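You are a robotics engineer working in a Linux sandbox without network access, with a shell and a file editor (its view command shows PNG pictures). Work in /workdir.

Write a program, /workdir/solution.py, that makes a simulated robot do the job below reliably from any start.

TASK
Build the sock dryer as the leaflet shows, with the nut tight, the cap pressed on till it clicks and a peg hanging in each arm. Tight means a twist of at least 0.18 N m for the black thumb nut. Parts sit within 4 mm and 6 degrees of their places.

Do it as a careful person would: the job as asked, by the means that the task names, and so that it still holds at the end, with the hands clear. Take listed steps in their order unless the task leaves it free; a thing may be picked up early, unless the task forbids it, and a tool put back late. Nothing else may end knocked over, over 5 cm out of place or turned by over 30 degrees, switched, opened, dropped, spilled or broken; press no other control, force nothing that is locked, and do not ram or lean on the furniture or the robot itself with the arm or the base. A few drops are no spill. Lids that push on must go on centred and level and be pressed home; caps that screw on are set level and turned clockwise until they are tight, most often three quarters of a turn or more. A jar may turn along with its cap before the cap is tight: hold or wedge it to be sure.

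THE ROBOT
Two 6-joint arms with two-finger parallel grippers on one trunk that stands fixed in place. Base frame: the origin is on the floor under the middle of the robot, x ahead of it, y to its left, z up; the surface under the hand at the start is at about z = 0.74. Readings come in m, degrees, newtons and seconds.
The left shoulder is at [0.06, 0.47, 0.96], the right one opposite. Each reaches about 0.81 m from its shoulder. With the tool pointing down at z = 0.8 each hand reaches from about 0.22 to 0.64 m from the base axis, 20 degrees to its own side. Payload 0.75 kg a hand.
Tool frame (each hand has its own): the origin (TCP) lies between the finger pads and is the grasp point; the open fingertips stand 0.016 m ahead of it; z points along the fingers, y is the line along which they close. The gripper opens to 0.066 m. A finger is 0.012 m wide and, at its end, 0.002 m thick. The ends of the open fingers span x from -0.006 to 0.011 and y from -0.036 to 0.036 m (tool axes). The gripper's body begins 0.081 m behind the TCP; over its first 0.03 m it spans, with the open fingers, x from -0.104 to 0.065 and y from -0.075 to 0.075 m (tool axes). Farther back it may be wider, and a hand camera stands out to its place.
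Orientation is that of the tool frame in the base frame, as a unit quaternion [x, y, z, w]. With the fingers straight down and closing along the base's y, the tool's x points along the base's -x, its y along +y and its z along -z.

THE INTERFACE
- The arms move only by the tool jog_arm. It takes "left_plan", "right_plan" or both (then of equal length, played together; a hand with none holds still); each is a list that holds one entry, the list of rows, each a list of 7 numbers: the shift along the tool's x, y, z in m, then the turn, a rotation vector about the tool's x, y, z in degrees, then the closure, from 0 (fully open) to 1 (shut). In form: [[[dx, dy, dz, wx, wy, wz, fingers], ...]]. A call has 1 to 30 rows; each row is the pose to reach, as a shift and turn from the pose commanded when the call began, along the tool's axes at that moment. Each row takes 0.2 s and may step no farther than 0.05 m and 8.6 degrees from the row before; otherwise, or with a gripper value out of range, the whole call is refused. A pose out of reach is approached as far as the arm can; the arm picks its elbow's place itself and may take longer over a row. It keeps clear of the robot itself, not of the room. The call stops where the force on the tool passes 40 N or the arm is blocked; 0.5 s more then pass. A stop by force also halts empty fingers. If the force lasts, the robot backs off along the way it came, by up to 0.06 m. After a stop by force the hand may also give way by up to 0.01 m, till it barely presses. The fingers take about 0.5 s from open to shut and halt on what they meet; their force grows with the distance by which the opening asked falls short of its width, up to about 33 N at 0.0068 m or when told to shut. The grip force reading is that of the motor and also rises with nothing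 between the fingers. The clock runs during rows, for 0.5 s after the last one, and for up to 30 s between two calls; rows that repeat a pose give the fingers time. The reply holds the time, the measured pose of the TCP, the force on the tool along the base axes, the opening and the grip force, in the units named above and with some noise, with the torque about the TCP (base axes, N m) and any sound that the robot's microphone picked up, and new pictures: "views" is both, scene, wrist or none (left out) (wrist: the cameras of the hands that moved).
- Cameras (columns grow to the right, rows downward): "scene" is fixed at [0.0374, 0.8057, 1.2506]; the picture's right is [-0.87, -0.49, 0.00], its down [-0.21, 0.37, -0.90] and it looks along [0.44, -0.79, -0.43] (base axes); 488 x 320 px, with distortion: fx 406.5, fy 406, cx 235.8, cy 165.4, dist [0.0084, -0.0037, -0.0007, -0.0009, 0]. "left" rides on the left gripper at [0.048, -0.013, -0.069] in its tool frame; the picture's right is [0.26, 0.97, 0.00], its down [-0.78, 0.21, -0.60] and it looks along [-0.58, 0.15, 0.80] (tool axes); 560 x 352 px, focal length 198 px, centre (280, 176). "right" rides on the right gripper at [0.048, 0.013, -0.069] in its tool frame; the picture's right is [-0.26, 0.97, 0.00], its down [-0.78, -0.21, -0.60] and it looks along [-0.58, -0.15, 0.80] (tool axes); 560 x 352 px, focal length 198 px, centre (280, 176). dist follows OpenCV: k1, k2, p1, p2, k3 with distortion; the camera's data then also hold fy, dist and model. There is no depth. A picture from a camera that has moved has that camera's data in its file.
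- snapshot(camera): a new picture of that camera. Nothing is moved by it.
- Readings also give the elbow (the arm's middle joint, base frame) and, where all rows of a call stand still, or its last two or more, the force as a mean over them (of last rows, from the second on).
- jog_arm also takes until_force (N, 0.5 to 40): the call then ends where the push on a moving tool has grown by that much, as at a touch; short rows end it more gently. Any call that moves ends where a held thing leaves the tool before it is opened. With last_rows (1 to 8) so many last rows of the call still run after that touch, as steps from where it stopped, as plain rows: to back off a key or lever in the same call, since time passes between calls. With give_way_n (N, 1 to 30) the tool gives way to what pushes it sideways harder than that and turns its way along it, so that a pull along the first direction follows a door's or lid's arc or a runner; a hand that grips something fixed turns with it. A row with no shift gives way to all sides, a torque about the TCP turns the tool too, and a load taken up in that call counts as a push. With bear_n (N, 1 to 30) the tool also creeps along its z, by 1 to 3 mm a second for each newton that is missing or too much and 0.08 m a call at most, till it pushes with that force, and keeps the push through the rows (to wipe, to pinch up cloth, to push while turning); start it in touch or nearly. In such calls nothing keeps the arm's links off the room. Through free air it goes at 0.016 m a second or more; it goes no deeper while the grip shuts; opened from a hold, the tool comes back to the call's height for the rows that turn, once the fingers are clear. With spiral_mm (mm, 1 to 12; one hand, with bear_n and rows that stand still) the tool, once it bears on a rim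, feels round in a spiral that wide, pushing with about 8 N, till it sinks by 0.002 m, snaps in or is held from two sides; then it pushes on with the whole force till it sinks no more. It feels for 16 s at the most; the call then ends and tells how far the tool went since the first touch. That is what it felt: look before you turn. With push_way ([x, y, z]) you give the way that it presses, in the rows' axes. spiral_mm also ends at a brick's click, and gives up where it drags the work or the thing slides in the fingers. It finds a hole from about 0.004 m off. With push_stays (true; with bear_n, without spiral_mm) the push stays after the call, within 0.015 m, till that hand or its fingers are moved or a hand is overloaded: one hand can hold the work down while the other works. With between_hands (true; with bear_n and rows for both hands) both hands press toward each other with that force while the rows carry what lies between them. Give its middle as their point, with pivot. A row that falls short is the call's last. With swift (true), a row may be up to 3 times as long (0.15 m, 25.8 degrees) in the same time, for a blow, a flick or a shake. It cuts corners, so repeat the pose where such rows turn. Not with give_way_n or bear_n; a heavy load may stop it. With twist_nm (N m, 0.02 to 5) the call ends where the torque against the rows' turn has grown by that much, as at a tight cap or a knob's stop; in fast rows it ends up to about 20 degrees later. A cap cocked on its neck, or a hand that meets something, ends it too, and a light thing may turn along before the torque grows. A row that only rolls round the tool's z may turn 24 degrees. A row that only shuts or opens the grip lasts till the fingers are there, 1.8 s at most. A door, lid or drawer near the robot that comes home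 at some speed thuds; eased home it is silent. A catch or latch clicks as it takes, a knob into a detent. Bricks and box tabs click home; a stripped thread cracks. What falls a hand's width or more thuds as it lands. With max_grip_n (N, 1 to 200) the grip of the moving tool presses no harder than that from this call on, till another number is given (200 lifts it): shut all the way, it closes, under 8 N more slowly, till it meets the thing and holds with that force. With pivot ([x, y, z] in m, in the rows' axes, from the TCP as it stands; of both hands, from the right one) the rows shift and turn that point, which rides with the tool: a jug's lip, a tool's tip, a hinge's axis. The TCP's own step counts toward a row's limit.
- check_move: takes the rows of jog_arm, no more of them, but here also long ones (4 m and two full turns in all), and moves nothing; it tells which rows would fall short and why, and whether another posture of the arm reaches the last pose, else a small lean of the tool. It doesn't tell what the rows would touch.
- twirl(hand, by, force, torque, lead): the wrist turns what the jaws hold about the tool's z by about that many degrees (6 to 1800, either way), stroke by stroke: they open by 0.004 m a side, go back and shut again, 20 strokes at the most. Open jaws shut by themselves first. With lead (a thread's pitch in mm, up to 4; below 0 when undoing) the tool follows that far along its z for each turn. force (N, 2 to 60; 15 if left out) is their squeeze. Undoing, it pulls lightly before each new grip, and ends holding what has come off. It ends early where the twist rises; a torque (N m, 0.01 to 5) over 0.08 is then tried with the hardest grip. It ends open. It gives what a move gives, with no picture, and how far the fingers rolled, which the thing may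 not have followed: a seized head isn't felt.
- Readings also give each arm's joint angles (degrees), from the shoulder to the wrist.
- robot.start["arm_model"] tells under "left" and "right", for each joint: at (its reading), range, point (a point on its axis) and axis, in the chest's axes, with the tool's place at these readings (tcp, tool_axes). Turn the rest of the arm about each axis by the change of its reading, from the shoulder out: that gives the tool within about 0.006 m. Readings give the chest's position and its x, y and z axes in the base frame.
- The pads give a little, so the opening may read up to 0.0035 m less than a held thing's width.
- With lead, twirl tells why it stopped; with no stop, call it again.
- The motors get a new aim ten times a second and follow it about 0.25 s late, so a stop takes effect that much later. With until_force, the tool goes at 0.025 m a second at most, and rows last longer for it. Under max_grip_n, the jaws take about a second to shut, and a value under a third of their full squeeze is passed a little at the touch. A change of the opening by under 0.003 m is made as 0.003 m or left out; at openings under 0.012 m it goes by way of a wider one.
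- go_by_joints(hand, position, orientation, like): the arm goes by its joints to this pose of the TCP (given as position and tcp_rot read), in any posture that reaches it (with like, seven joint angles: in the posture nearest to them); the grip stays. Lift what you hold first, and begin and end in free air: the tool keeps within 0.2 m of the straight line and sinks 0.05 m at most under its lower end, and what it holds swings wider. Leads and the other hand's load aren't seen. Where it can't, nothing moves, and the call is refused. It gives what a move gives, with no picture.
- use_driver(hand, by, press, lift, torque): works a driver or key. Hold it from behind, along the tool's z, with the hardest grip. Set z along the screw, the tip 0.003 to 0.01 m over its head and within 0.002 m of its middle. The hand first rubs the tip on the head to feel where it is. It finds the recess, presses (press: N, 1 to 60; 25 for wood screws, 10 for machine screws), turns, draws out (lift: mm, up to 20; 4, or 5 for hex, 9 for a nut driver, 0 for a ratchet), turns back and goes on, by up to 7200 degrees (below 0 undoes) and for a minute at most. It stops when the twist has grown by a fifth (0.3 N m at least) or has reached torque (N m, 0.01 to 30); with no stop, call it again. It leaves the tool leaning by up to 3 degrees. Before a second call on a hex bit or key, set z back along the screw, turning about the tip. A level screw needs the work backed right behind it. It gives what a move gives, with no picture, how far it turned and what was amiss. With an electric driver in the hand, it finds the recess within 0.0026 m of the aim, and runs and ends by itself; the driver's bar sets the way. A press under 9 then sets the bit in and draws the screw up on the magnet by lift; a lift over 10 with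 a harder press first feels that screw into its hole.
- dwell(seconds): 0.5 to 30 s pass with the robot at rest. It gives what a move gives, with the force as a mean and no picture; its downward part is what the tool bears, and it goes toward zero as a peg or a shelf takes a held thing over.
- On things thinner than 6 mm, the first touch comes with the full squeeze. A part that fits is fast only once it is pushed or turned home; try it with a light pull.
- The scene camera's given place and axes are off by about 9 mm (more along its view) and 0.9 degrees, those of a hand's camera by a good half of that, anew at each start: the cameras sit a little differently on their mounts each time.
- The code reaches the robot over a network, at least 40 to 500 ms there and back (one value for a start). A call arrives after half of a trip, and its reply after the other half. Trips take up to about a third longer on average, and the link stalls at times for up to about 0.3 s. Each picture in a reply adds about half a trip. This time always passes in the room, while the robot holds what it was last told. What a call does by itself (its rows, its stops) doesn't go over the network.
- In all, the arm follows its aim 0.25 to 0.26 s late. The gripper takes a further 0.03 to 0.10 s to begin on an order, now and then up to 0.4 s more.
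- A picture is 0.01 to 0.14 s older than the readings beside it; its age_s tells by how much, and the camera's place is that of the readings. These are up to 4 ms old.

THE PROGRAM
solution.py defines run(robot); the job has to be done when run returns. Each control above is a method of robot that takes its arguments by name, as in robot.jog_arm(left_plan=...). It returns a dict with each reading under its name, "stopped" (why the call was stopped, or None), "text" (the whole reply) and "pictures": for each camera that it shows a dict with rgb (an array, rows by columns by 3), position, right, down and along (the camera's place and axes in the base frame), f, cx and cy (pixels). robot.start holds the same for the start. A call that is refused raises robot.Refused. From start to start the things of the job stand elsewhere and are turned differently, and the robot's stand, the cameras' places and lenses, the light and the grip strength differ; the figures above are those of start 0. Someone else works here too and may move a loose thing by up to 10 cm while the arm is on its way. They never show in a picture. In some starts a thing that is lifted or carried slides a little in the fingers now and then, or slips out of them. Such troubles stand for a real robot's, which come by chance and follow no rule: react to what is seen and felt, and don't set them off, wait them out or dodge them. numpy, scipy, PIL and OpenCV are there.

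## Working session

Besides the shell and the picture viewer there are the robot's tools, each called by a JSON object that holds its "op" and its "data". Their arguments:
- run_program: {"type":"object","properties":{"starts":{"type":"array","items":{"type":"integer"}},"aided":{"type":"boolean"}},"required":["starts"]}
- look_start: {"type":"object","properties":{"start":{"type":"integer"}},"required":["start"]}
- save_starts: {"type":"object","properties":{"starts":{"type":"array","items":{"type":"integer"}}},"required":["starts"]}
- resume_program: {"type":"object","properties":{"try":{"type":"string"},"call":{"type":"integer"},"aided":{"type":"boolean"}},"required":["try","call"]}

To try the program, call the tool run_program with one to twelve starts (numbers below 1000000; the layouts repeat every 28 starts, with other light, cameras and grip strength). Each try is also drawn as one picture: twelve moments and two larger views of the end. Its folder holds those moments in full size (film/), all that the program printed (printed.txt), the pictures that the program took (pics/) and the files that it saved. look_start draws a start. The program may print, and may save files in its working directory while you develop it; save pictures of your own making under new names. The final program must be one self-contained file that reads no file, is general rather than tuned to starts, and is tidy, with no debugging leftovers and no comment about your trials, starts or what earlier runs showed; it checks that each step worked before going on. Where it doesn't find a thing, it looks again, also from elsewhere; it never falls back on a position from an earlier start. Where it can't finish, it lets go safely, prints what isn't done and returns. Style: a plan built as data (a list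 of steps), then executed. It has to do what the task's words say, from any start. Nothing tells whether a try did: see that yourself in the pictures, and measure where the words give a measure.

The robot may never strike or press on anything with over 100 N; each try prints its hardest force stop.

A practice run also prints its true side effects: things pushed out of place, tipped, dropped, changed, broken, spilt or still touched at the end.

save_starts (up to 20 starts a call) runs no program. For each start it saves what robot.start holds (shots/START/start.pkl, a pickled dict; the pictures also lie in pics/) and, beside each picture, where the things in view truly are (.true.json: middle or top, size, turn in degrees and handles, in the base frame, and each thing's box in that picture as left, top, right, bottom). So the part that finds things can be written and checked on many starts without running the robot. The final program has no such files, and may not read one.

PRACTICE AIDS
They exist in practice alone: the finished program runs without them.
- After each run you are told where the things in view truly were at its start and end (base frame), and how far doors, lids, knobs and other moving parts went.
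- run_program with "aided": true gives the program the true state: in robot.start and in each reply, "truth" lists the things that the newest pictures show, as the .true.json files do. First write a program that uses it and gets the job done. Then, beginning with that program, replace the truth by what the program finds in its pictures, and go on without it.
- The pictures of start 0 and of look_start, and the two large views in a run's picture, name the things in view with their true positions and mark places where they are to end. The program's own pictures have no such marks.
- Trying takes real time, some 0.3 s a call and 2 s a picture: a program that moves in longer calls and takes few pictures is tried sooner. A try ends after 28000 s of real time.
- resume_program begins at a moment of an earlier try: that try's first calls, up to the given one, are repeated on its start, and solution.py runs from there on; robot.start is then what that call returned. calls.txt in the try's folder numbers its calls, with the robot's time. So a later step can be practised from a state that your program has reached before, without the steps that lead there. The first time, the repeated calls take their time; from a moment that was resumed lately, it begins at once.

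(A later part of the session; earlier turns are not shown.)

```bash
cd /workdir; cat src/j_plan.py; cat src/h_work.py
```

```text
# ---------------------------------------------------------------- the job

# A seat is a pose on the part that an earlier step (base) has placed, or on the stand. The part slides into it by a depth,
# and the last bit (snap) only under a firm push.
Step = namedtuple('Step', 'name action kind base seat depth snap', defaults=(None, None, None, 0, 0))
ARM_ANGLES = (30, 330, 90, 270, 150, 210)


def on_mast(name, kind, height, yaw=0, snap=0):
    return Step(name, Builder.install, kind, None, at(z=height) @ turn(2, yaw * DEG), MAST_TOP - height - nose(kind)[2], snap)


PLAN = [
    Step('find the parts', lambda builder, step: builder.survey()),
    on_mast('dish', 'dish', 0.790),
    on_mast('lower sleeve', 'sleeve', 0.832),
    on_mast('upper sleeve', 'sleeve', 0.874),
    on_mast('hub', 'hub', 0.9067, yaw=30),
    *[Step(f'arm {k + 1}', Builder.install, 'arm', 'hub', turn(2, (angle - 30) * DEG) @ at(SOCKET - TENON, 0, 0.0086), 0.0176)
      for k, angle in enumerate(ARM_ANGLES)],
    on_mast('disc', 'disc', 0.9362),
    on_mast('nut', 'nut', 0.957),
    Step('tighten the nut', Builder.tighten, 'nut', 'nut'),
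    on_mast('cap', 'cap', 0.9725, snap=0.0015),
    *[Step(f'peg {k + 1}', Builder.install, 'peg', f'arm {k + 1}', at(RING, 0, -0.002), 0.048) for k in range(6)],
]


def attempt(builder, step, tries=12):
    """Carries out a step, beginning again after each setback. Tells whether it was done."""
    for setbacks in range(tries):
        builder.setbacks = setbacks
        for arm in builder.arms:
            arm.whim = RANDOM.normal(size=(2, 6)) * [[np.pi], [0.12 * min(setbacks, 4)]]
        try:
            builder.recover()
            step.action(builder, step)
            return True
        except Setback as setback:
            print(f'{step.name}: {setback}')
    return False


def clear_hands(builder, step):
    for arm in builder.arms:
        if arm.held:
            builder.set_down(arm)
    for arm in builder.arms:
        builder.park(arm)


def run(robot):
    builder = Builder(robot)
    for index, step in enumerate(PLAN):
        if not attempt(builder, step):
            print('Not done:', ', '.join(step.name for step in PLAN[index:]))
            break
    else:
        print('The sock dryer is built.')
    if not attempt(builder, Step('clear the hands', clear_hands)):
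        print('Not done: clear the hands')


# ---------------------------------------------------------------- the workplace

COUNTS = dict(dish=1, hub=1, disc=1, arm=6, sleeve=2, nut=1, cap=1, peg=6)
HOME = (0.30, 0.35, 1.06, 0, 0, 0)
# Poses to look from, for the left hand: place, heading, tilt and roll. The right hand mirrors them.
OVERVIEWS = [(0.33, 0.27, 1.06, 0, 0, 0), (0.40, 0.16, 1.06, -40, 10, 0), (0.42, 0.36, 1.06, -80, 25, 0),
             (0.50, 0.25, 1.06, -20, 20, -150), (0.42, 0.2, 1.06, 60, 10, 0)]
# Places on and round the board to look at from near by.
PATCHES = [(-0.13, 0.22), (-0.13, 0.42), (0.02, 0.45), (0.03, 0.3), (0.15, 0.35), (0.15, 0.2), (0.02, 0.17), (-0.05, 0.33),
           (-0.12, -0.12), (-0.13, -0.35), (0.0, -0.38), (0.13, -0.38), (0.13, -0.2), (0.0, -0.18)]
OUTSKIRTS = [(-0.15, 0.05), (0.13, 0.05), (0.22, 0.25), (0.2, 0.48), (0.0, 0.55), (-0.17, 0.52),
             (-0.17, -0.5), (0.0, -0.52), (0.15, -0.48), (0.12, -0.06), (-0.15, -0.05)]
# A finger that reaches down behind the rack needs more room than its outline.
RACK_MARGIN = np.linspace((0.0985, -0.435, 0.8065), (0.0985, -0.15, 0.8065), 60)
STAND_PLAY = np.diag([0.0015, 0.0015, 1e-4, 1e-3, 1e-3, 1.5 * DEG])
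BOARD_PLAY = np.diag([0.0007, 0.0007, 1e-5, 1e-5, 1e-5, 0.07 * DEG])
# How loosely parts sit: the point where they bear, millimetres and degrees.
SLACK = dict.fromkeys(COUNTS, (EYE, (0.3, 0.3, 0.8), (0.7, 0.7, 1))) | dict(
    hub=(EYE, (0.3, 0.3, 0.7), (0.5, 0.5, 2)), arm=(at(TENON, 0, -0.003), (0.4, 0.4, 0.7), (3, 2, 2)), peg=(at(z=0.018), (1, 1, 1), (3, 3, 20)))
# An arm may droop in its socket till it is clamped, and be pushed aside.
SWIVELS = about(np.array([TENON + 0.005, 0, 0]), turn(2, np.array([0, 0, 3, -3, 6, -6, 9, -9]) * DEG) @ turn(1, np.eye(8)[1] * 4 * DEG))


def keep_outs():
    """Walls before the leaflet and before the things at the table's end, in the board's frame."""
    y, z = grid(np.arange(-0.6, -0.02, 0.01), np.arange(0, 0.26, 0.012))
    x, h = grid(np.arange(-0.22, 0.5, 0.012), np.arange(0, 0.16, 0.012))
    return np.r_[np.c_[leaflet_edge(y) + 0.25 * z, y, TABLE + z], np.c_[x, 0.62 + 0.2 * h, TABLE + h]]


def trunk():
    """The front and the top of the platform that the robot's arms stand on, and their feet."""
    y, way = grid(np.arange(-0.6, 0.601, 0.015), np.arange(-0.105, 0.1, 0.015))
    feet = [ring(0.07, z, 24, 0.06, side) for z in np.arange(0.86, 1.01, 0.015) for side in (-0.47, 0.47)]
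    return np.concatenate([np.c_[0.155 - np.maximum(way, 0), y, 0.845 + np.minimum(way, 0)], *feet])


def resting_play(part):
    """A round part that stands upright has no heading to be found."""
    plain = len(SYMMETRY[part.kind]) >= len(ROUND) and abs(part.T[2, 2]) > 0.9999
    return spread(part, at(*part.place), (3, 3, 0.7), (0.2, 0.2, 0.1) if plain else (1.2, 1.2, 5))


def gripped_play(arm):
    return spread(arm.held, arm.T @ at(*PAD), (2.5, 0.8, 2.5), (1.5, 5, 1.5))


def seated_play(part):
    bearing, millimetres, degrees = SLACK[part.kind]
    return spread(part, part.T @ bearing, millimetres, degrees)


class Workplace:
    """What is known of the table, and the means to look at it and to get about."""

    def __init__(self, robot):
        self.robot = robot
        self.arms = left, right = Arm(robot, 'left'), Arm(robot, 'right')
        left.other, right.other = right, left
        self.board = self.stand = self.vanished = None
        self.loose, self.placed, self.setbacks = [], {}, 0

    @property
    def layout(self):
        return self.board.T

    def things(self):
        return [self.board, self.stand, *self.placed.values(), *self.loose]

    def missing(self, kind):
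        return COUNTS[kind] - sum(thing.kind == kind for thing in self.things() + [arm.held for arm in self.arms if arm.held])

    def space(self, arm=None, brushed=()):
        """The obstacles; for an arm that moves now, the other arm is one too. Things that may be brushed count as a little smaller."""
        points = [thing.points(0.003 * (thing in brushed)) for thing in self.things()] + [carry(self.layout, keep_outs()), trunk()]
        points += [carry(self.layout, RACK_MARGIN)] * (not brushed)
        return Space(self.layout, points + ([arm.other.points(arm.other.q)] if arm else []))

    def travel(self, arm, q):
        if q is None:
            raise Setback(f'the {arm.side} arm has no place to go')
        way = self.space(arm).route(arm, q) if self.stand else [q]
        arm.drift, arm.way_out, arm.trail, arm.bias = EYE, None, [arm.q, *way], np.clip(arm.bias, -0.4 * DEG, 0.4 * DEG)
        arm.go(way)
        if not arm.anchored:
            arm.command = None

    def travel_near(self, arm, q, tool):
        """Goes to a tool pose from which a straight way leads to a posture."""
        self.travel(arm, arm.line(q, [tool])[-1])

    def posture(self, arm, x, y, z, heading, tilt, roll):
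        q, cost = ease(arm, tool_at(at(x, y * arm.way, z), heading * arm.way, tilt, roll * arm.way))
        return q if cost < np.inf else None

    def go_home(self, arm):
        home = self.posture(arm, *HOME)
        if abs(arm.q - home).max() > 8 * DEG:
            self.travel(arm, home)

    def park(self, arm):
        """Takes an arm out of the way; where it is hemmed in, the other one goes first."""
        try:
            self.go_home(arm)
        except Blocked:
            self.go_home(arm.other)
            self.go_home(arm)

    def open_up(self, arm):
        """Opens an empty hand as wide as there is room for, to clear its camera's view."""
        if not arm.held and arm.width < OPEN - 0.003 and self.space(arm).hand_gap(arm.T, OPEN) > 0.004:
            arm.fingers(OPEN)

    def snap(self, *arms):
        arms[0].call('dwell', seconds=0.5)
        return [Picture(arm, self.robot.snapshot(camera=arm.side)['pictures'][arm.side]) for arm in arms]

    def view(self, arm, spot, distance, elevation, across=(), obstacles=()):
        """Moves a hand to where its camera sees a spot. Tells whether there is such a place."""
        blinds = self.things() + hand_at(arm.other.T, arm.other.width)
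        q = viewpoint(self.space(arm).plus(*obstacles), arm, spot, blinds, distance, elevation, across)
        if q is not None:
            self.travel(arm, q)
            self.open_up(arm)
        return q is not None

    def tour(self, spots):
        """Pictures of places on the board, each from another side than the one before."""
        pictures = []
        for spot in carry(self.layout, np.array([(x, y, 0.77) for x, y in spots])):
            arm = self.arms[int(spot[1] < self.layout[1, 3])]
            self.park(arm.other)
            if self.view(arm, spot, 0.19, 70, [unit(picture.place - spot) for picture in pictures[-1:]]):
                pictures += self.snap(arm)
        return pictures

    def sight(self, pictures, part=None, play=None, moves=None):
        """Fits new pictures to the known things, and board and dryer to the pictures; then a part, which may have made some moves."""
        holding = [picture for picture in pictures if picture.arm.held]
        for picture in holding:
            picture.arm.held.ride(picture)
        self.board.home, self.stand.home = self.board.local, self.stand.local
        marks = [thing for thing in self.things() if thing is not part]
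        free = {self.board: BOARD_PLAY, self.stand: STAND_PLAY} | {thing: seated_play(thing) for thing in self.placed.values() if thing is not part}
        found = fit(pictures, marks, free, (4, 3, 2, 1.5, 1), 2 * CAMERA_PLAY, blinds=[part] * bool(part))
        for body, least in ((self.board, 0.52), (self.stand, 0.45)):
            counts = [found[thing] for thing in marks if (self.stand in thing.chain()) == (body is self.stand)]
            if rate(*counts) < least and sum(counts)[1] > 1.5:
                self.find_again(body, pictures)
                found = fit(pictures, marks, free, (3, 2, 1.5, 1), 2 * CAMERA_PLAY, blinds=[part] * bool(part))
        for thing in free:
            if thing.kind == 'arm' and found[thing][1] > 0.5 and rate(found[thing]) < 0.6:
                seat, last, thing.local = thing.home, thing.local, thing.home
                pin(thing, pictures, marks + [part] * bool(part), free[thing], [inv(seat) @ last, *SWIVELS])
                thing.home = seat
        if part:
            for picture in holding:
                picture.home = picture.local
            pin(part, pictures, marks, play, strays(play, TWINS.get(part.kind, ())) if moves is None else moves)
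            marks, free[part] = [*marks, part], play
        for thing, counts in fit(pictures, marks, free, (1.5, 1, 1)).items():
            thing.rating = rate(counts)
        calibrate(pictures)
        for picture in pictures:
            if abs(picture.arm.q - picture.q).max() < 0.5 * DEG:
                picture.arm.drift = picture.T @ inv(picture.arm.camera(picture.q)) @ picture.arm.drift
        for picture in holding:
            picture.arm.held.ride(picture.arm)

    def find_again(self, body, pictures):
        """Looks for board or stand round its last known pose; it is taken to have moved only if it fits much better there."""
        for thing in [*pictures, body, *self.placed.values()]:
            thing.local = thing.home
        before, play = body.local, 2 * STAND_PLAY if body is self.stand else 4 * BOARD_PLAY
        moves = strays(play / 1.5)
        if body is self.stand:
            rims = np.r_[ring(BASE_RADIUS - 0.006, BASE_TOP), ring(BASE_RADIUS + 0.012, BOARD)]
            darkest = best_on_wood(pictures, body.T @ at(*grid(*[np.arange(-0.11, 0.111, 0.004)] * 2)), rims, np.repeat([-1, 1], 36))
            moves = np.r_[moves, inv(body.T) @ darkest @ moves[:24]]
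        pin(body, pictures, self.things(), play, moves[:1])
        rating, body.local = body.rating, before
        pin(body, pictures, self.things(), play, moves)
        body.local = body.home = body.local if body.rating > rating + 0.15 else before

    def recentre(self):
        """Moves board and arms together, so that the shoulders come to lie where the drawing has them."""
        left, right = bases = [arm.shoulder @ pose(arm.errors[:6]) for arm in self.arms]
        back = at(SHOULDER[0]) @ turn(2, np.arctan2(*(left - right)[:2, 3])) @ at(*-(left + right)[:2, 3] / 2)
        self.board.local = back @ self.board.local
        for arm, base in zip(self.arms, bases):
            arm.errors[:6] = six(inv(arm.shoulder) @ back @ base)

    def survey(self):
        """Finds the board, calibrates both arms on it and finds the parts."""
        pictures, self.stand = [], None
        for arm in self.arms:
            arm.go([arm.q - [0, 2 * max(0.01, 1.06 - arm.place[2]), 0, 0, 0, 0]])
        for arm in self.arms:
            self.park(arm.other)
            for view in OVERVIEWS:
                if (q := self.posture(arm, *view)) is not None:
                    self.travel(arm, q)
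                    pictures += self.snap(arm)
        self.board = Thing('board', find_board(pictures))
        align(pictures, self.layout, 40)
        self.recentre()
        self.stand, self.loose = Thing('mast', EYE, self.board), [Thing('peg', slot, self.board) for slot in RACK]
        pictures += self.tour(PATCHES)
        align(pictures, self.layout, 7)
        for _ in range(2):
            self.gather(pictures, COUNTS)
            fit(pictures, self.things(), {thing: LOOSE for thing in self.loose}, (1.5, 1, 1), 2 * CAMERA_PLAY)
            for picture in pictures:
                picture.arm.sightings.clear()
                fit([picture], self.things(), widths=(1, 1), play=3 * CAMERA_PLAY)
            calibrate(pictures)

    def put_to_rest(self, part):
        """Takes a part that seems to stand nearly upright on the ground to do so exactly."""
        T = inv(self.layout) @ part.T
        lean = np.cross(T[:3, 2] * np.sign(T[2, 2]), [0, 0, 1])
        T = about(T[:3, 3], pose(np.r_[0, 0, 0, lean])) @ T
        feet = carry(T, part.shape.corners)
        gap = (feet[:, 2] - ground(feet)).min()
        if norm(lean) < 0.15 and abs(gap) < 0.007:
            part.local, part.home = at(z=-gap) @ T, None

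    def gather(self, pictures, kinds):
        """Searches the pictures for the parts that are missing."""
        for picture in pictures:
            picture.view = picture.clear(self.things())
        for kind in filter(self.missing, kinds):
            volume = Volume(pictures, SHAPES[kind].colour, self.layout, np.array([-0.26, -0.62, TABLE - 0.002]), np.array([0.32, 0.6, 0.81]))
            for thing in self.things()[1:]:
                volume.erase(thing)
            self.loose += [part.ride(self.board) for part in search(kind, pictures, volume, self.things(), self.missing(kind))]

    def look_for(self, kind):
        """Looks for missing parts: round the place where one vanished, then, if none is at hand, all over."""
        tours, pictures = [PATCHES, OUTSKIRTS], []
        if self.vanished:
            tours.insert(0, carry(inv(self.layout), self.vanished.place + ring(0.05, 0, 4))[:, :2])
        for spots in tours:
            if spots is tours[0] and self.vanished or not any(part.kind == kind for part in self.loose):
                new = self.tour(spots)
                for picture in new:
                    self.sight([picture])
                pictures += new
                self.gather(pictures, [kind])
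        self.vanished = None
```

```bash
cd /workdir; cat src/f_search.py; cat src/d_arm.py
```

```text
# ---------------------------------------------------------------- finding parts

VOXEL = 0.002
ROUND = turn(2, np.arange(0, 360, 10) * DEG)
RANDOM = np.random.default_rng(0)
DEMANDS = (0.74, 0.74, 0.74, 0.64, 0.56)
LOOSE = np.r_[np.full(3, 0.003), np.full(3, 8 * DEG)]
# How parts may lie, as turns about their own x and y, and which poses look nearly alike.
LIES = dict(arm=[(0, 0), (0, 10), (180, 0), (90, -5), (-90, -5), (90, -11), (-90, -11)], sleeve=[(0, 0), (90, 0)], disc=[(0, 0)],
            dish=[(0, 0), (0, 0), (108, 0), (146, 0), (180, 0)], hub=[(0, 0), (0, 0), (90, 0), (180, 0)],
            nut=[(0, 0), (37, 0), (180, 0)], cap=[(0, 0), (90, 0), (180, 0)], peg=[(0, 0), (81, 0), (81, 0), (180, 0)])
TWINS = dict(arm=at(z=0.0096) @ turn(0, np.array([90, 180, 270]) * DEG) @ at(z=-0.0096),
             hub=np.r_[turn(2, np.array([15, 30, 45]) * DEG), turn(0, np.pi) @ turn(2, np.array([0, 15, 30, 45]) * DEG)],
             nut=at(z=0.0062) @ turn(0, [np.pi]), cap=turn(0, [np.pi]), peg=turn(2, [np.pi / 2]))


def ground(points):
    """The height of table, board, rails or base under points given in the board's frame."""
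    x, y = points[..., 0], points[..., 1]
    rails = (abs(abs(x - 0.0421) - 0.026) < 0.004) & (abs(y - 0.29) < 0.135)
    return np.select([rails, np.hypot(x, y) < 0.04, np.hypot(x, y) < BASE_RADIUS, over_board(x, y) > 0], [0.7696, 0.7736, BASE_TOP, BOARD], TABLE)


class Volume:
    """How much each place over a stretch of the table has a colour in all the pictures that show it."""

    def __init__(self, pictures, colour, layout, low, high):
        self.layout, self.low, self.count = layout, low, ((high - low) / VOXEL).astype(int)
        total, weight = np.zeros(self.count[::-1], np.float32), np.full(self.count[::-1], 0.25, np.float32)
        x, y = np.meshgrid(*[low[k] + VOXEL * np.arange(self.count[k]) for k in (0, 1)])
        for picture in pictures:
            camera = inv(layout) @ picture.T
            K = np.array([[picture.f, 0, picture.centre[0]], [0, picture.f, picture.centre[1]], [0, 0, 1]]) @ inv(camera)[:3]
            near = 0.04 / ((x - camera[0, 3]) ** 2 + (y - camera[1, 3]) ** 2 + (BOARD - camera[2, 3]) ** 2)
            near = (near * (K[2, 0] * x + K[2, 1] * y + K[2, 2] * BOARD + K[2, 3] > 0.03)).astype(np.float32)
            layers = np.dstack([picture.colour(colour) * picture.view, picture.view])
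            for k in range(self.count[2]):
                plane = np.c_[K[:, :2] * VOXEL, K @ [*low[:2], low[2] + k * VOXEL, 1]]
                seen = cv2.warpPerspective(layers, plane, self.count[:2], flags=cv2.WARP_INVERSE_MAP | cv2.INTER_LINEAR)
                total[k] += seen[..., 0] * near
                weight[k] += seen[..., 1] * near
        total /= weight
        total *= x < leaflet_edge(y)
        self.values = total.T

    def cells(self, points):
        return tuple(np.moveaxis(np.clip((points - self.low) / VOXEL + 0.5, 0, self.count - 1).astype(np.int32), -1, 0))

    def erase(self, thing, fading=0.8):
        for shift in np.array(grid(*[[-0.002, 0, 0.002]] * 3)).T:
            self.values[self.cells(carry(inv(self.layout), thing.points()) + shift)] *= fading

    def guesses(self, kind, count):
        """Poses at which a part rests on the ground, lies within the colour and has none around it."""
        shape = SHAPES[kind]
        share = 1 + 3 * abs(shape.skin[:, 5]) * (kind == 'sleeve')
        skin = RANDOM.choice(shape.skin, min(80, len(share)), replace=False, p=share / share.sum())
        core, halo = skin[:, :3] - 0.001 * skin[:, 3:], skin[:, :3] + 0.006 * skin[:, 3:]
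        halo = halo[depth_in(shape.solids, halo).max(1) < -0.004]
        feet = np.r_[RANDOM.permutation(shape.corners)[:40], skin[:30, :3]]

        def gap(T):
            points = carry(T, feet)
            return (points[..., 2] - ground(points)).min(-1)

        def merit(T):
            lit = 0.15 + np.maximum(T[..., 2, :3] @ skin[:, 3:].T, 0)
            return np.average(self.values[self.cells(carry(T, core))], -1, lit) - 0.7 * self.values[self.cells(carry(T, halo))].mean(-1)

        coarse = self.values[::2, ::2, 4:]
        salient = np.maximum(coarse - 0.8 * uniform_filter(coarse, (23, 23, 1)), 0) ** 3
        spots = np.unravel_index(np.searchsorted(np.cumsum(salient, dtype=float), RANDOM.random(12000) * salient.sum(dtype=float)), salient.shape)
        lies = RANDOM.choice(LIES[kind], 12000) * DEG
        T = turn(2, RANDOM.uniform(0, 2 * np.pi, 12000)) @ turn(1, lies[:, 1]) @ turn(0, lies[:, 0])
        T[:, :3, 3] = self.low + VOXEL * np.transpose(spots) * [2, 2, 1] - (T[:, :3, :3] @ RANDOM.choice(core, 12000)[..., None])[..., 0]
        T[:, 2, 3] -= gap(T)
        marks = core[:6] if kind == 'arm' else np.zeros((1, 3))
        for keep, size in zip((300, 300, 200, 200, 100, 100, 60, 60, 60, 60), np.geomspace(1, 0.25, 10)):
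            T = T[distinct(T, in_batches(merit, T, 1000), marks, keep, 0.006)]
            steps = RANDOM.normal(size=(len(T), 16, 6)) * LOOSE * size * (np.arange(16) > 0)[:, None]
            steps[..., 3:5] *= RANDOM.random((len(T), 16, 1)) < 0.5
            T = T[:, None] @ pose(steps)
            T = T[np.arange(len(T)), (merit(T) - 15 * np.maximum(abs(gap(T)) - 0.002, 0)).argmax(1)]
        T = T[distinct(T, merit(T), marks, count, 0.012)]
        return self.layout @ T[merit(T) > max(0.08, 0.4 * merit(T).max())]


def distinct(poses, merits, marks, count, gap):
    """The best poses that differ by a gap at the marks."""
    order = np.argsort(-merits)[:3000]
    places, kept = carry(poses[order], marks), []
    while len(order) and len(kept) < count:
        kept.append(order[0])
        others = norm(places - places[0]).mean(1) > gap
        order, places = order[others], places[others]
    return kept


def best_views(pictures, thing, count):
    """The pictures that show a thing largest."""
    points = carry(thing.T, thing.shape.corners[::3])
    size = [(picture.lookup(picture.view, uv) * (depth > 0)).mean() / norm(picture.place - thing.place)
            for picture in pictures for uv, depth in [picture.project(points)]]
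    return [pictures[i] for i in np.argsort(size)[::-1][:count] if size[i] > 1]


def likeness(thing, pictures, blinds):
    """The share of a thing's upper faces that shows in its colour."""
    skin, found = thing.skin(), []
    for picture in pictures:
        facing = (skin[:, 5] > 0.5) & ((skin[:, 3:] * unit(picture.place - skin[:, :3])).sum(1) > 0.2)
        points = skin[facing, :3][picture.shows(skin[facing, :3], [thing, *blinds])]
        found += list(picture.lookup(picture.colour(thing.shape.colour), picture.project(points)[0]))
    return np.sum(found) / (len(found) + 3)


def refine(thing, pictures, blinds, rounds=((3, 2, 1.5), (1.5, 1, 1))):
    """Fits a thing's edges to the pictures and rates how well it is seen."""
    for widths in rounds:
        found = fit(pictures, [thing], {thing: widths[0] * LOOSE}, widths, None, blinds=blinds, evenly=False)
    doubt = dict(hub=0.05, dish=0.05, nut=0.04, cap=0.04).get(thing.kind, 0) * (thing.T[2, 2] < -0.5)
    thing.rating = rate(found[thing]) * ramp(likeness(thing, pictures, blinds), -0.2, 0.7) - doubt
    return thing


def best_twin(thing, pictures, blinds):
    """The best fit among the poses that look like a thing's; a small part may lie any way."""
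    while thing.rating > 0.3:
        twins = list(thing.T @ TWINS.get(thing.kind, [EYE]))
        if thing.kind in ('cap', 'nut', 'sleeve') and thing.rating < 0.78:
            twins += [at(*thing.place) @ spin @ turn(0, roll * DEG) for roll, _ in LIES[thing.kind] for spin in ROUND[::3 if roll % 180 else 36]]
        best = max((refine(Thing(thing.kind, twin), pictures, blinds) for twin in twins), key=lambda twin: twin.rating)
        if best.rating < thing.rating + 0.015:
            break
        thing = best
    return thing


def strays(play, twins=()):
    """Ways in which a thing may have moved: not at all, into a pose that looks alike, and by more and more times its play."""
    moves = pose(RANDOM.normal(size=(64, 6)) @ play.T * np.linspace(0.5, 6, 64)[:, None])
    if len(twins):
        moves[3::4] = moves[:16] @ RANDOM.choice(twins, 16)
    return np.array([EYE, *twins, *moves])


def pin(part, pictures, things, play, moves):
    """Fits a part, with the things that ride on it, after each of some moves. The farther it ends, the more it must explain."""
    group, start, fits = [part] + [thing for thing in things if part in thing.chain()[1:]], part.local, []
    free = {part: play} | {picture: 1.5 * CAMERA_PLAY for picture in pictures if picture is part.base and len(pictures) > 2}
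    for move in moves:
        part.home = start @ move
        for body in free:
            body.local = body.home
        for widths in ((4, 3, 2), (1.5, 1.5, 1)):
            counts = fit(pictures, group, free, widths, None, blinds=[thing for thing in things if thing not in group]).values()
        moved = six(inv(start) @ part.local)
        doubt = 0.05 * min(norm(np.linalg.solve(play, moved)), 6) + 0.2 * (part.base in pictures and norm(moved[3:]) > 1)
        fits.append((sum(counts) @ [1, -0.5] - doubt, rate(*counts), part.home, [body.local for body in free]))
        _, part.rating, part.home, poses = max(fits, key=lambda fit: fit[0])
        if len(fits) >= 4 and part.rating > 0.78:
            break
    for body, local in zip(free, poses):
        body.local = local


def search(kind, pictures, volume, known, count):
    """Up to so many parts of a kind that the pictures show besides the known things."""
    found, rated, demands = [], [], list(DEMANDS)
    while len(found) < count and demands:
        demand = demands.pop(0)
        for T in [*volume.guesses(kind, 3 + 2 * (count - len(found))), *volume.layout @ RACK[:6 * (kind == 'peg' and not rated)]]:
            views = best_views(pictures, Thing(kind, T), 5)
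            rated.append(best_twin(refine(Thing(kind, T), views, known + found), views, known + found))
            if rated[-1].rating < 0.5:
                volume.erase(rated[-1], 0.98)
        rated = [thing for thing in rated if thing.rating > min(DEMANDS) and (inv(volume.layout) @ thing.T)[0, 3] > TABLE_EDGE + 0.008]
        for thing in sorted(rated, key=lambda thing: -thing.rating):
            overlap = max((depth_in(other.solids(), thing.points()).max(1) > -0.002).mean() for other in known + found if other.kind != 'board')
            if thing.rating > demand and overlap < 0.25 and len(found) < count:
                found.append(thing)
                volume.erase(thing)
                demands = list(DEMANDS)
    return found


# ---------------------------------------------------------------- arms

SAG = np.array([0, 1.16, 1.03, 3, 1, 0]) * DEG
FRICTION = np.array([0.12, 0.275, 0.34, 0.15, 0.15, 0.15]) * DEG
FRICTION_PER_LOAD = np.array([0, 0.5, 0, 0, 1, 0]) * DEG
STIFFNESS = np.array([73, 260, 245, 41, 120, 10])
# How far an arm may be from its drawing: base pose, joint zeros, bending under load, camera mount.
ERROR_SIZES = np.r_[0.04, 0.04, 0.004, np.array([0.3, 0.3, 5, 0.6, 0.5, 0.5, 3.5, 2, 3, 0.1, 0.3, 0.5, 0.5, 0.8, 0.1]) * DEG,
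                    0.0035, 0.0035, 0.007, np.full(3, 0.35 * DEG)]
GRIP_FORCE = 30


class Setback(Exception):
    """A step didn't go as planned."""


class Blocked(Setback):
    """No move was made."""


def nudges(count):
    return np.r_[np.zeros((1, count)), np.eye(count) * 1e-5]


class Arm(Body):
    """One arm: its readings, its true kinematics as far as learnt, and moves that allow for sag and friction."""

    def __init__(self, robot, side):
        self.robot, self.side, self.way = robot, side, 1 if side == 'left' else -1
        self.signs = np.array([-self.way, 1, 1, -self.way, 1, -self.way])
        self.shoulder = at(*SHOULDER * [1, self.way, 1])
        self.mount = at(0.0477, -0.0126 * self.way, -0.0685) @ turn(2, 165.17 * DEG * self.way) @ turn(1, 36.62 * DEG) @ turn(2, -90 * DEG)
        self.errors, self.drift, self.sightings, self.trail = np.zeros(len(ERROR_SIZES)), EYE, [], []
        self.other = self.held = self.lost = self.command = self.way_out = None
        self.closure, self.slack, self.bias, self.sounds = 0.0, np.zeros(6), np.zeros(6), ''
        self.whim, self.anchored = np.zeros((2, 6)), False
        self.read(robot.start)

    @property
    def local(self):
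        return self.tool(self.q)

    def slopes(self, q, point=np.zeros(3)):
        """Where a point of the tool is by the drawing, and how each joint moves it."""
        places = (links(q[..., None, :] + nudges(6), self.shoulder)[2] @ [*point, 1])[..., :3]
        return places[..., 0, :], (places[..., 1:, :] - places[..., :1, :]) / 1e-5

    def read(self, reply):
        """Takes the joint angles from a reply, sharpened by its reading of the tool's place."""
        q = np.delete(reply[self.side + '_joint angles'], 2) * DEG * self.signs
        place, J = self.slopes(q)
        self.q = q + J @ np.linalg.solve(J.T @ J + np.eye(3) * 0.03, reply[self.side + '_position'] - place)
        self.width, self.force, self.torque = (reply[f'{self.side}_{name}'] for name in ('width', 'contact_force', 'torque'))

    def call(self, control, **arguments):
        try:
            reply = getattr(self.robot, control)(**arguments)
        except self.robot.Refused as refusal:
            self.command = None
            raise Blocked(f'the {self.side} arm cannot go on ({refusal})')
        for arm in (self, self.other):
            arm.read(reply)
            arm.sounds += str(reply.get('heard', ''))
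            if reply['stopped'] or any('out of reach' in key for key in reply):
                arm.command = None
        for arm in (self, self.other):
            if arm.held and (arm.width < max(0.3 * arm.grip - 0.002, 0.002) or arm is self and 'left the tool' in str(reply['stopped'])):
                arm.lost, arm.held = arm.held.ride(None), None
                raise Setback(f'the {arm.lost.kind} slipped out of the {arm.side} hand')
        return reply

    def heard_click(self):
        """Whether something has clicked home and not popped off since."""
        return max(self.sounds.rfind('click'), self.sounds.rfind('snap')) > self.sounds.rfind('pop')

    def twist(self, point):
        """The torque on the tool about the upright through a point."""
        return (self.torque + np.cross(self.place - point, self.force))[2]

    def loads(self, q):
        """Gravity's torque on each joint, as a lever of the hand's weight."""
        upper, fore, tool = links(q, self.shoulder)
        elbow, wrist, hand = fore[..., :3, 3], carry(fore, np.array([[FOREARM, 0, 0]]))[..., 0, :], tool[..., :3, 3]
        hand = (hand + wrist) / 2 - wrist
        roll = fore @ turn(0, q[..., 3])
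        levers = [(upper[..., :3, 1], hand + 1.6 * (wrist - elbow) + 2.6 * (elbow - upper[..., :3, 3])),
                  (upper[..., :3, 1], hand + 1.6 * (wrist - elbow)), (fore[..., :3, 0], hand), (roll[..., :3, 1], hand)]
        torques = [axis[..., 1] * lever[..., 0] - axis[..., 0] * lever[..., 1] for axis, lever in levers]
        return np.stack([0 * torques[0], *torques, 0 * torques[0]], -1)

    def frames(self, q, errors=None):
        """Where upper arm, forearm and tool truly are at these readings."""
        e = self.errors if errors is None else errors
        return links(q + e[..., 6:12] + e[..., 12:18] * self.loads(q), self.drift @ self.shoulder @ pose(e[..., :6]))

    def tool(self, q):
        return self.frames(q)[2]

    def camera(self, q, errors=None):
        e = self.errors if errors is None else errors
        return self.frames(q, e)[2] @ self.mount @ pose(e[..., 18:])

    def learn(self):
        """Fits the arm's errors to the camera poses that the pictures have shown."""
        q, seen, weights = map(np.array, zip(*self.sightings))
        self.drift = EYE
        for _ in range(4):
            miss = six(inv(self.camera(q, self.errors + nudges(len(self.errors))[:, None])) @ seen)
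            J = np.moveaxis(miss[0] - miss[1:], 0, -1) / 1e-5
            surprise = np.einsum('ni,nij,nj->n', miss[0], weights, miss[0])
            JW = np.swapaxes(J, 1, 2) @ weights / (1 + surprise / max(12, 2 * np.median(surprise)))[:, None, None]
            self.errors = self.errors + np.linalg.solve((JW @ J).sum(0) + np.diag(ERROR_SIZES ** -2),
                                                        (JW @ miss[0][..., None]).sum(0)[:, 0] - self.errors / ERROR_SIZES ** 2)

    def postures(self, tool):
        """The readings at which the tool truly has this pose, for both postures of the wrist."""
        q = joints_for(tool, self.drift @ self.shoulder @ pose(self.errors[:6])) - self.errors[6:12]
        return q - self.errors[12:18] * self.loads(q - self.errors[12:18] * self.loads(q))

    def points(self, q, width=None):
        """The whole arm, with what it holds, as an obstacle."""
        upper, fore, tool = self.frames(q)
        rod = np.concatenate([ring(0.038, z, 10) for z in np.linspace(0, 0.3, 16)])
        hand = [thing.points()[::3] for thing in hand_at(tool, width or self.width)]
        load = [Thing(self.held.kind, tool @ self.held.local).points()] if self.held else []
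        return np.concatenate([*hand, *load, carry(upper, rod), carry(fore @ turn(1, 90 * DEG), rod)])

    def between(self, path, step):
        """The path, cut into pieces over which no part of the hand goes farther than the step."""
        out = [path[0]]
        for a, b in zip(path, path[1:]):
            tools = links(np.linspace(a, b, 9), self.shoulder)[2]
            shift, angle = apart(tools[:-1], tools[1:])
            size = max(8 * shift.max() / step, 8 * angle.max() / (step * 2.9), abs(b - a).max() / (step * 4.5))
            out += list(np.linspace(a, b, int(size) + 2)[1:])
        return np.array(out)

    def trace(self, tools, q):
        """The postures that lead on from q along a row of tool poses, or None where the arm can't follow them smoothly."""
        path = [q]
        for both in np.swapaxes(self.postures(np.array(tools)), 0, 1):
            path.append(min(path[-1] + wrap(both - path[-1]), key=lambda q: abs(q - path[-1]).sum()))
        path = np.array(path)
        return path[1:] if ((path[1:] > LOW) & (path[1:] < HIGH)).all() and abs(np.diff(path, axis=0)).max() < 25 * DEG else None

    def line(self, q, tools, step=0.008):
        """The postures that lead on from q through some tool poses in straight lines."""
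        line = [self.tool(q)]
        for T in tools:
            shift, angle = apart(line[-1], T)
            line += list(blend(line[-1], T, int(max(shift, 0.3 * angle) / step) + 1))
        path = self.trace(line[1:], q)
        if path is None:
            raise Setback(f'the {self.side} arm cannot reach that far')
        return path

    def anchor(self):
        """After a stop the commanded pose is unknown: commands the pose where the arm stands, or else guesses that it is that."""
        if self.command is None:
            aim = self.q - SAG * self.loads(self.q) + self.bias
            T = links(aim, self.shoulder)[2]
            self.anchored = False
            with suppress(Blocked):
                self.call('go_by_joints', hand=self.side, position=T[:3, 3].tolist(), like=np.insert(aim * self.signs / DEG, 2, 0).tolist(),
                          orientation=Rotation.from_matrix(T[:3, :3]).as_quat().tolist())
                self.anchored = True
            self.command, self.slack = aim, np.zeros(6)

    def play(self, aims, step=0.045, **options):
        """Commands a row of postures. Tells whether all of them ran."""
        self.anchor()
        aims = self.between([self.command, *aims], step)[1:]
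        for i in range(0, len(aims), 30):
            part, start = aims[i:i + 30], links(self.command, self.shoulder)[2]
            rows = np.c_[six(inv(start) @ links(part, self.shoulder)[2]) / [1, 1, 1, DEG, DEG, DEG], np.full(len(part), self.closure)]
            self.command = part[-1]
            self.call('jog_arm', **{self.side + '_plan': [rows.tolist()]}, **options)
            if self.command is None:
                return False
        return True

    def follow(self, path, step=0.035, **options):
        """Makes the soft joints follow straight pieces between postures. Tells whether they were not stopped."""
        self.anchor()
        path, aims = self.between([self.q, *path], step), []
        for before, q, load in zip(path, path[1:], self.loads(path[1:])):
            self.slack = np.clip(self.slack + (q - before) / (0.08 * DEG), -1, 1)
            aims.append(q - SAG * load + (FRICTION + FRICTION_PER_LOAD * abs(load)) * self.slack + self.bias)
        return self.play([*aims, aims[-1]], **options)

    def go(self, path):
        if not self.follow(path) and abs(self.q - path[-1]).max() > 3 * DEG:
            raise Setback(f'the {self.side} arm was stopped')

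    def glide(self, *tools, step=0.008):
        self.go(self.line(self.q, tools, step))

    def amend(self, q):
        """Allows from now on for most of what the joints lack of a posture."""
        miss = q - self.q
        self.bias = np.clip(self.bias + 0.8 * miss - 0.3 * np.clip(miss, -0.4 * DEG, 0.4 * DEG), -2 * DEG, 2 * DEG)

    def settle(self, tool, tolerance, tries=3):
        """Goes to a pose in free air and corrects till the readings show it there."""
        for _ in range(tries):
            path = self.line(self.q, [tool])
            self.go(path)
            self.amend(path[-1])
            if norm((self.place - tool[:3, 3]) * [1, 1, 0.5]) < tolerance:
                break

    def push(self, tools, point, forces, step=0.006):
        """Aims at these poses, and so much beyond them that a point of the tool pushes with these forces."""
        path = np.array([self.line(self.q, [tool], 0.02)[-1] for tool in tools])
        give = (self.slopes(path, point)[1] @ np.array(forces, float)[..., None])[..., 0] / STIFFNESS
        return self.play(path - SAG * self.loads(path) + self.bias + give, step)

    def fingers(self, width, force=200):
        """Opens to a width, or at 0 grips with a force."""
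        self.anchor()
        self.closure = 1 - min(float(width) / OPEN, 1)
        self.play([self.command], max_grip_n=force)

    def take(self, part, aim, grasp, width):
        """Grips a part, having aimed the tool at a pose. Tells whether it is between the fingers."""
        miss = pose(six(about(-PAD, inv(self.T) @ aim)) * [1, 0, 1, 0, 1, 0])
        self.fingers(0, GRIP_FORCE)
        self.call('dwell', seconds=0.5)
        if max(width - 0.007, 0.003) < self.width < width + 0.005:
            self.held, self.grip = part, width
            part.base, part.local, part.home = self, about(PAD, miss) @ inv(grasp), None
        return self.held is part

    def release(self, width):
        part, self.held = self.held.ride(None), None
        self.fingers(width)
        return part
```

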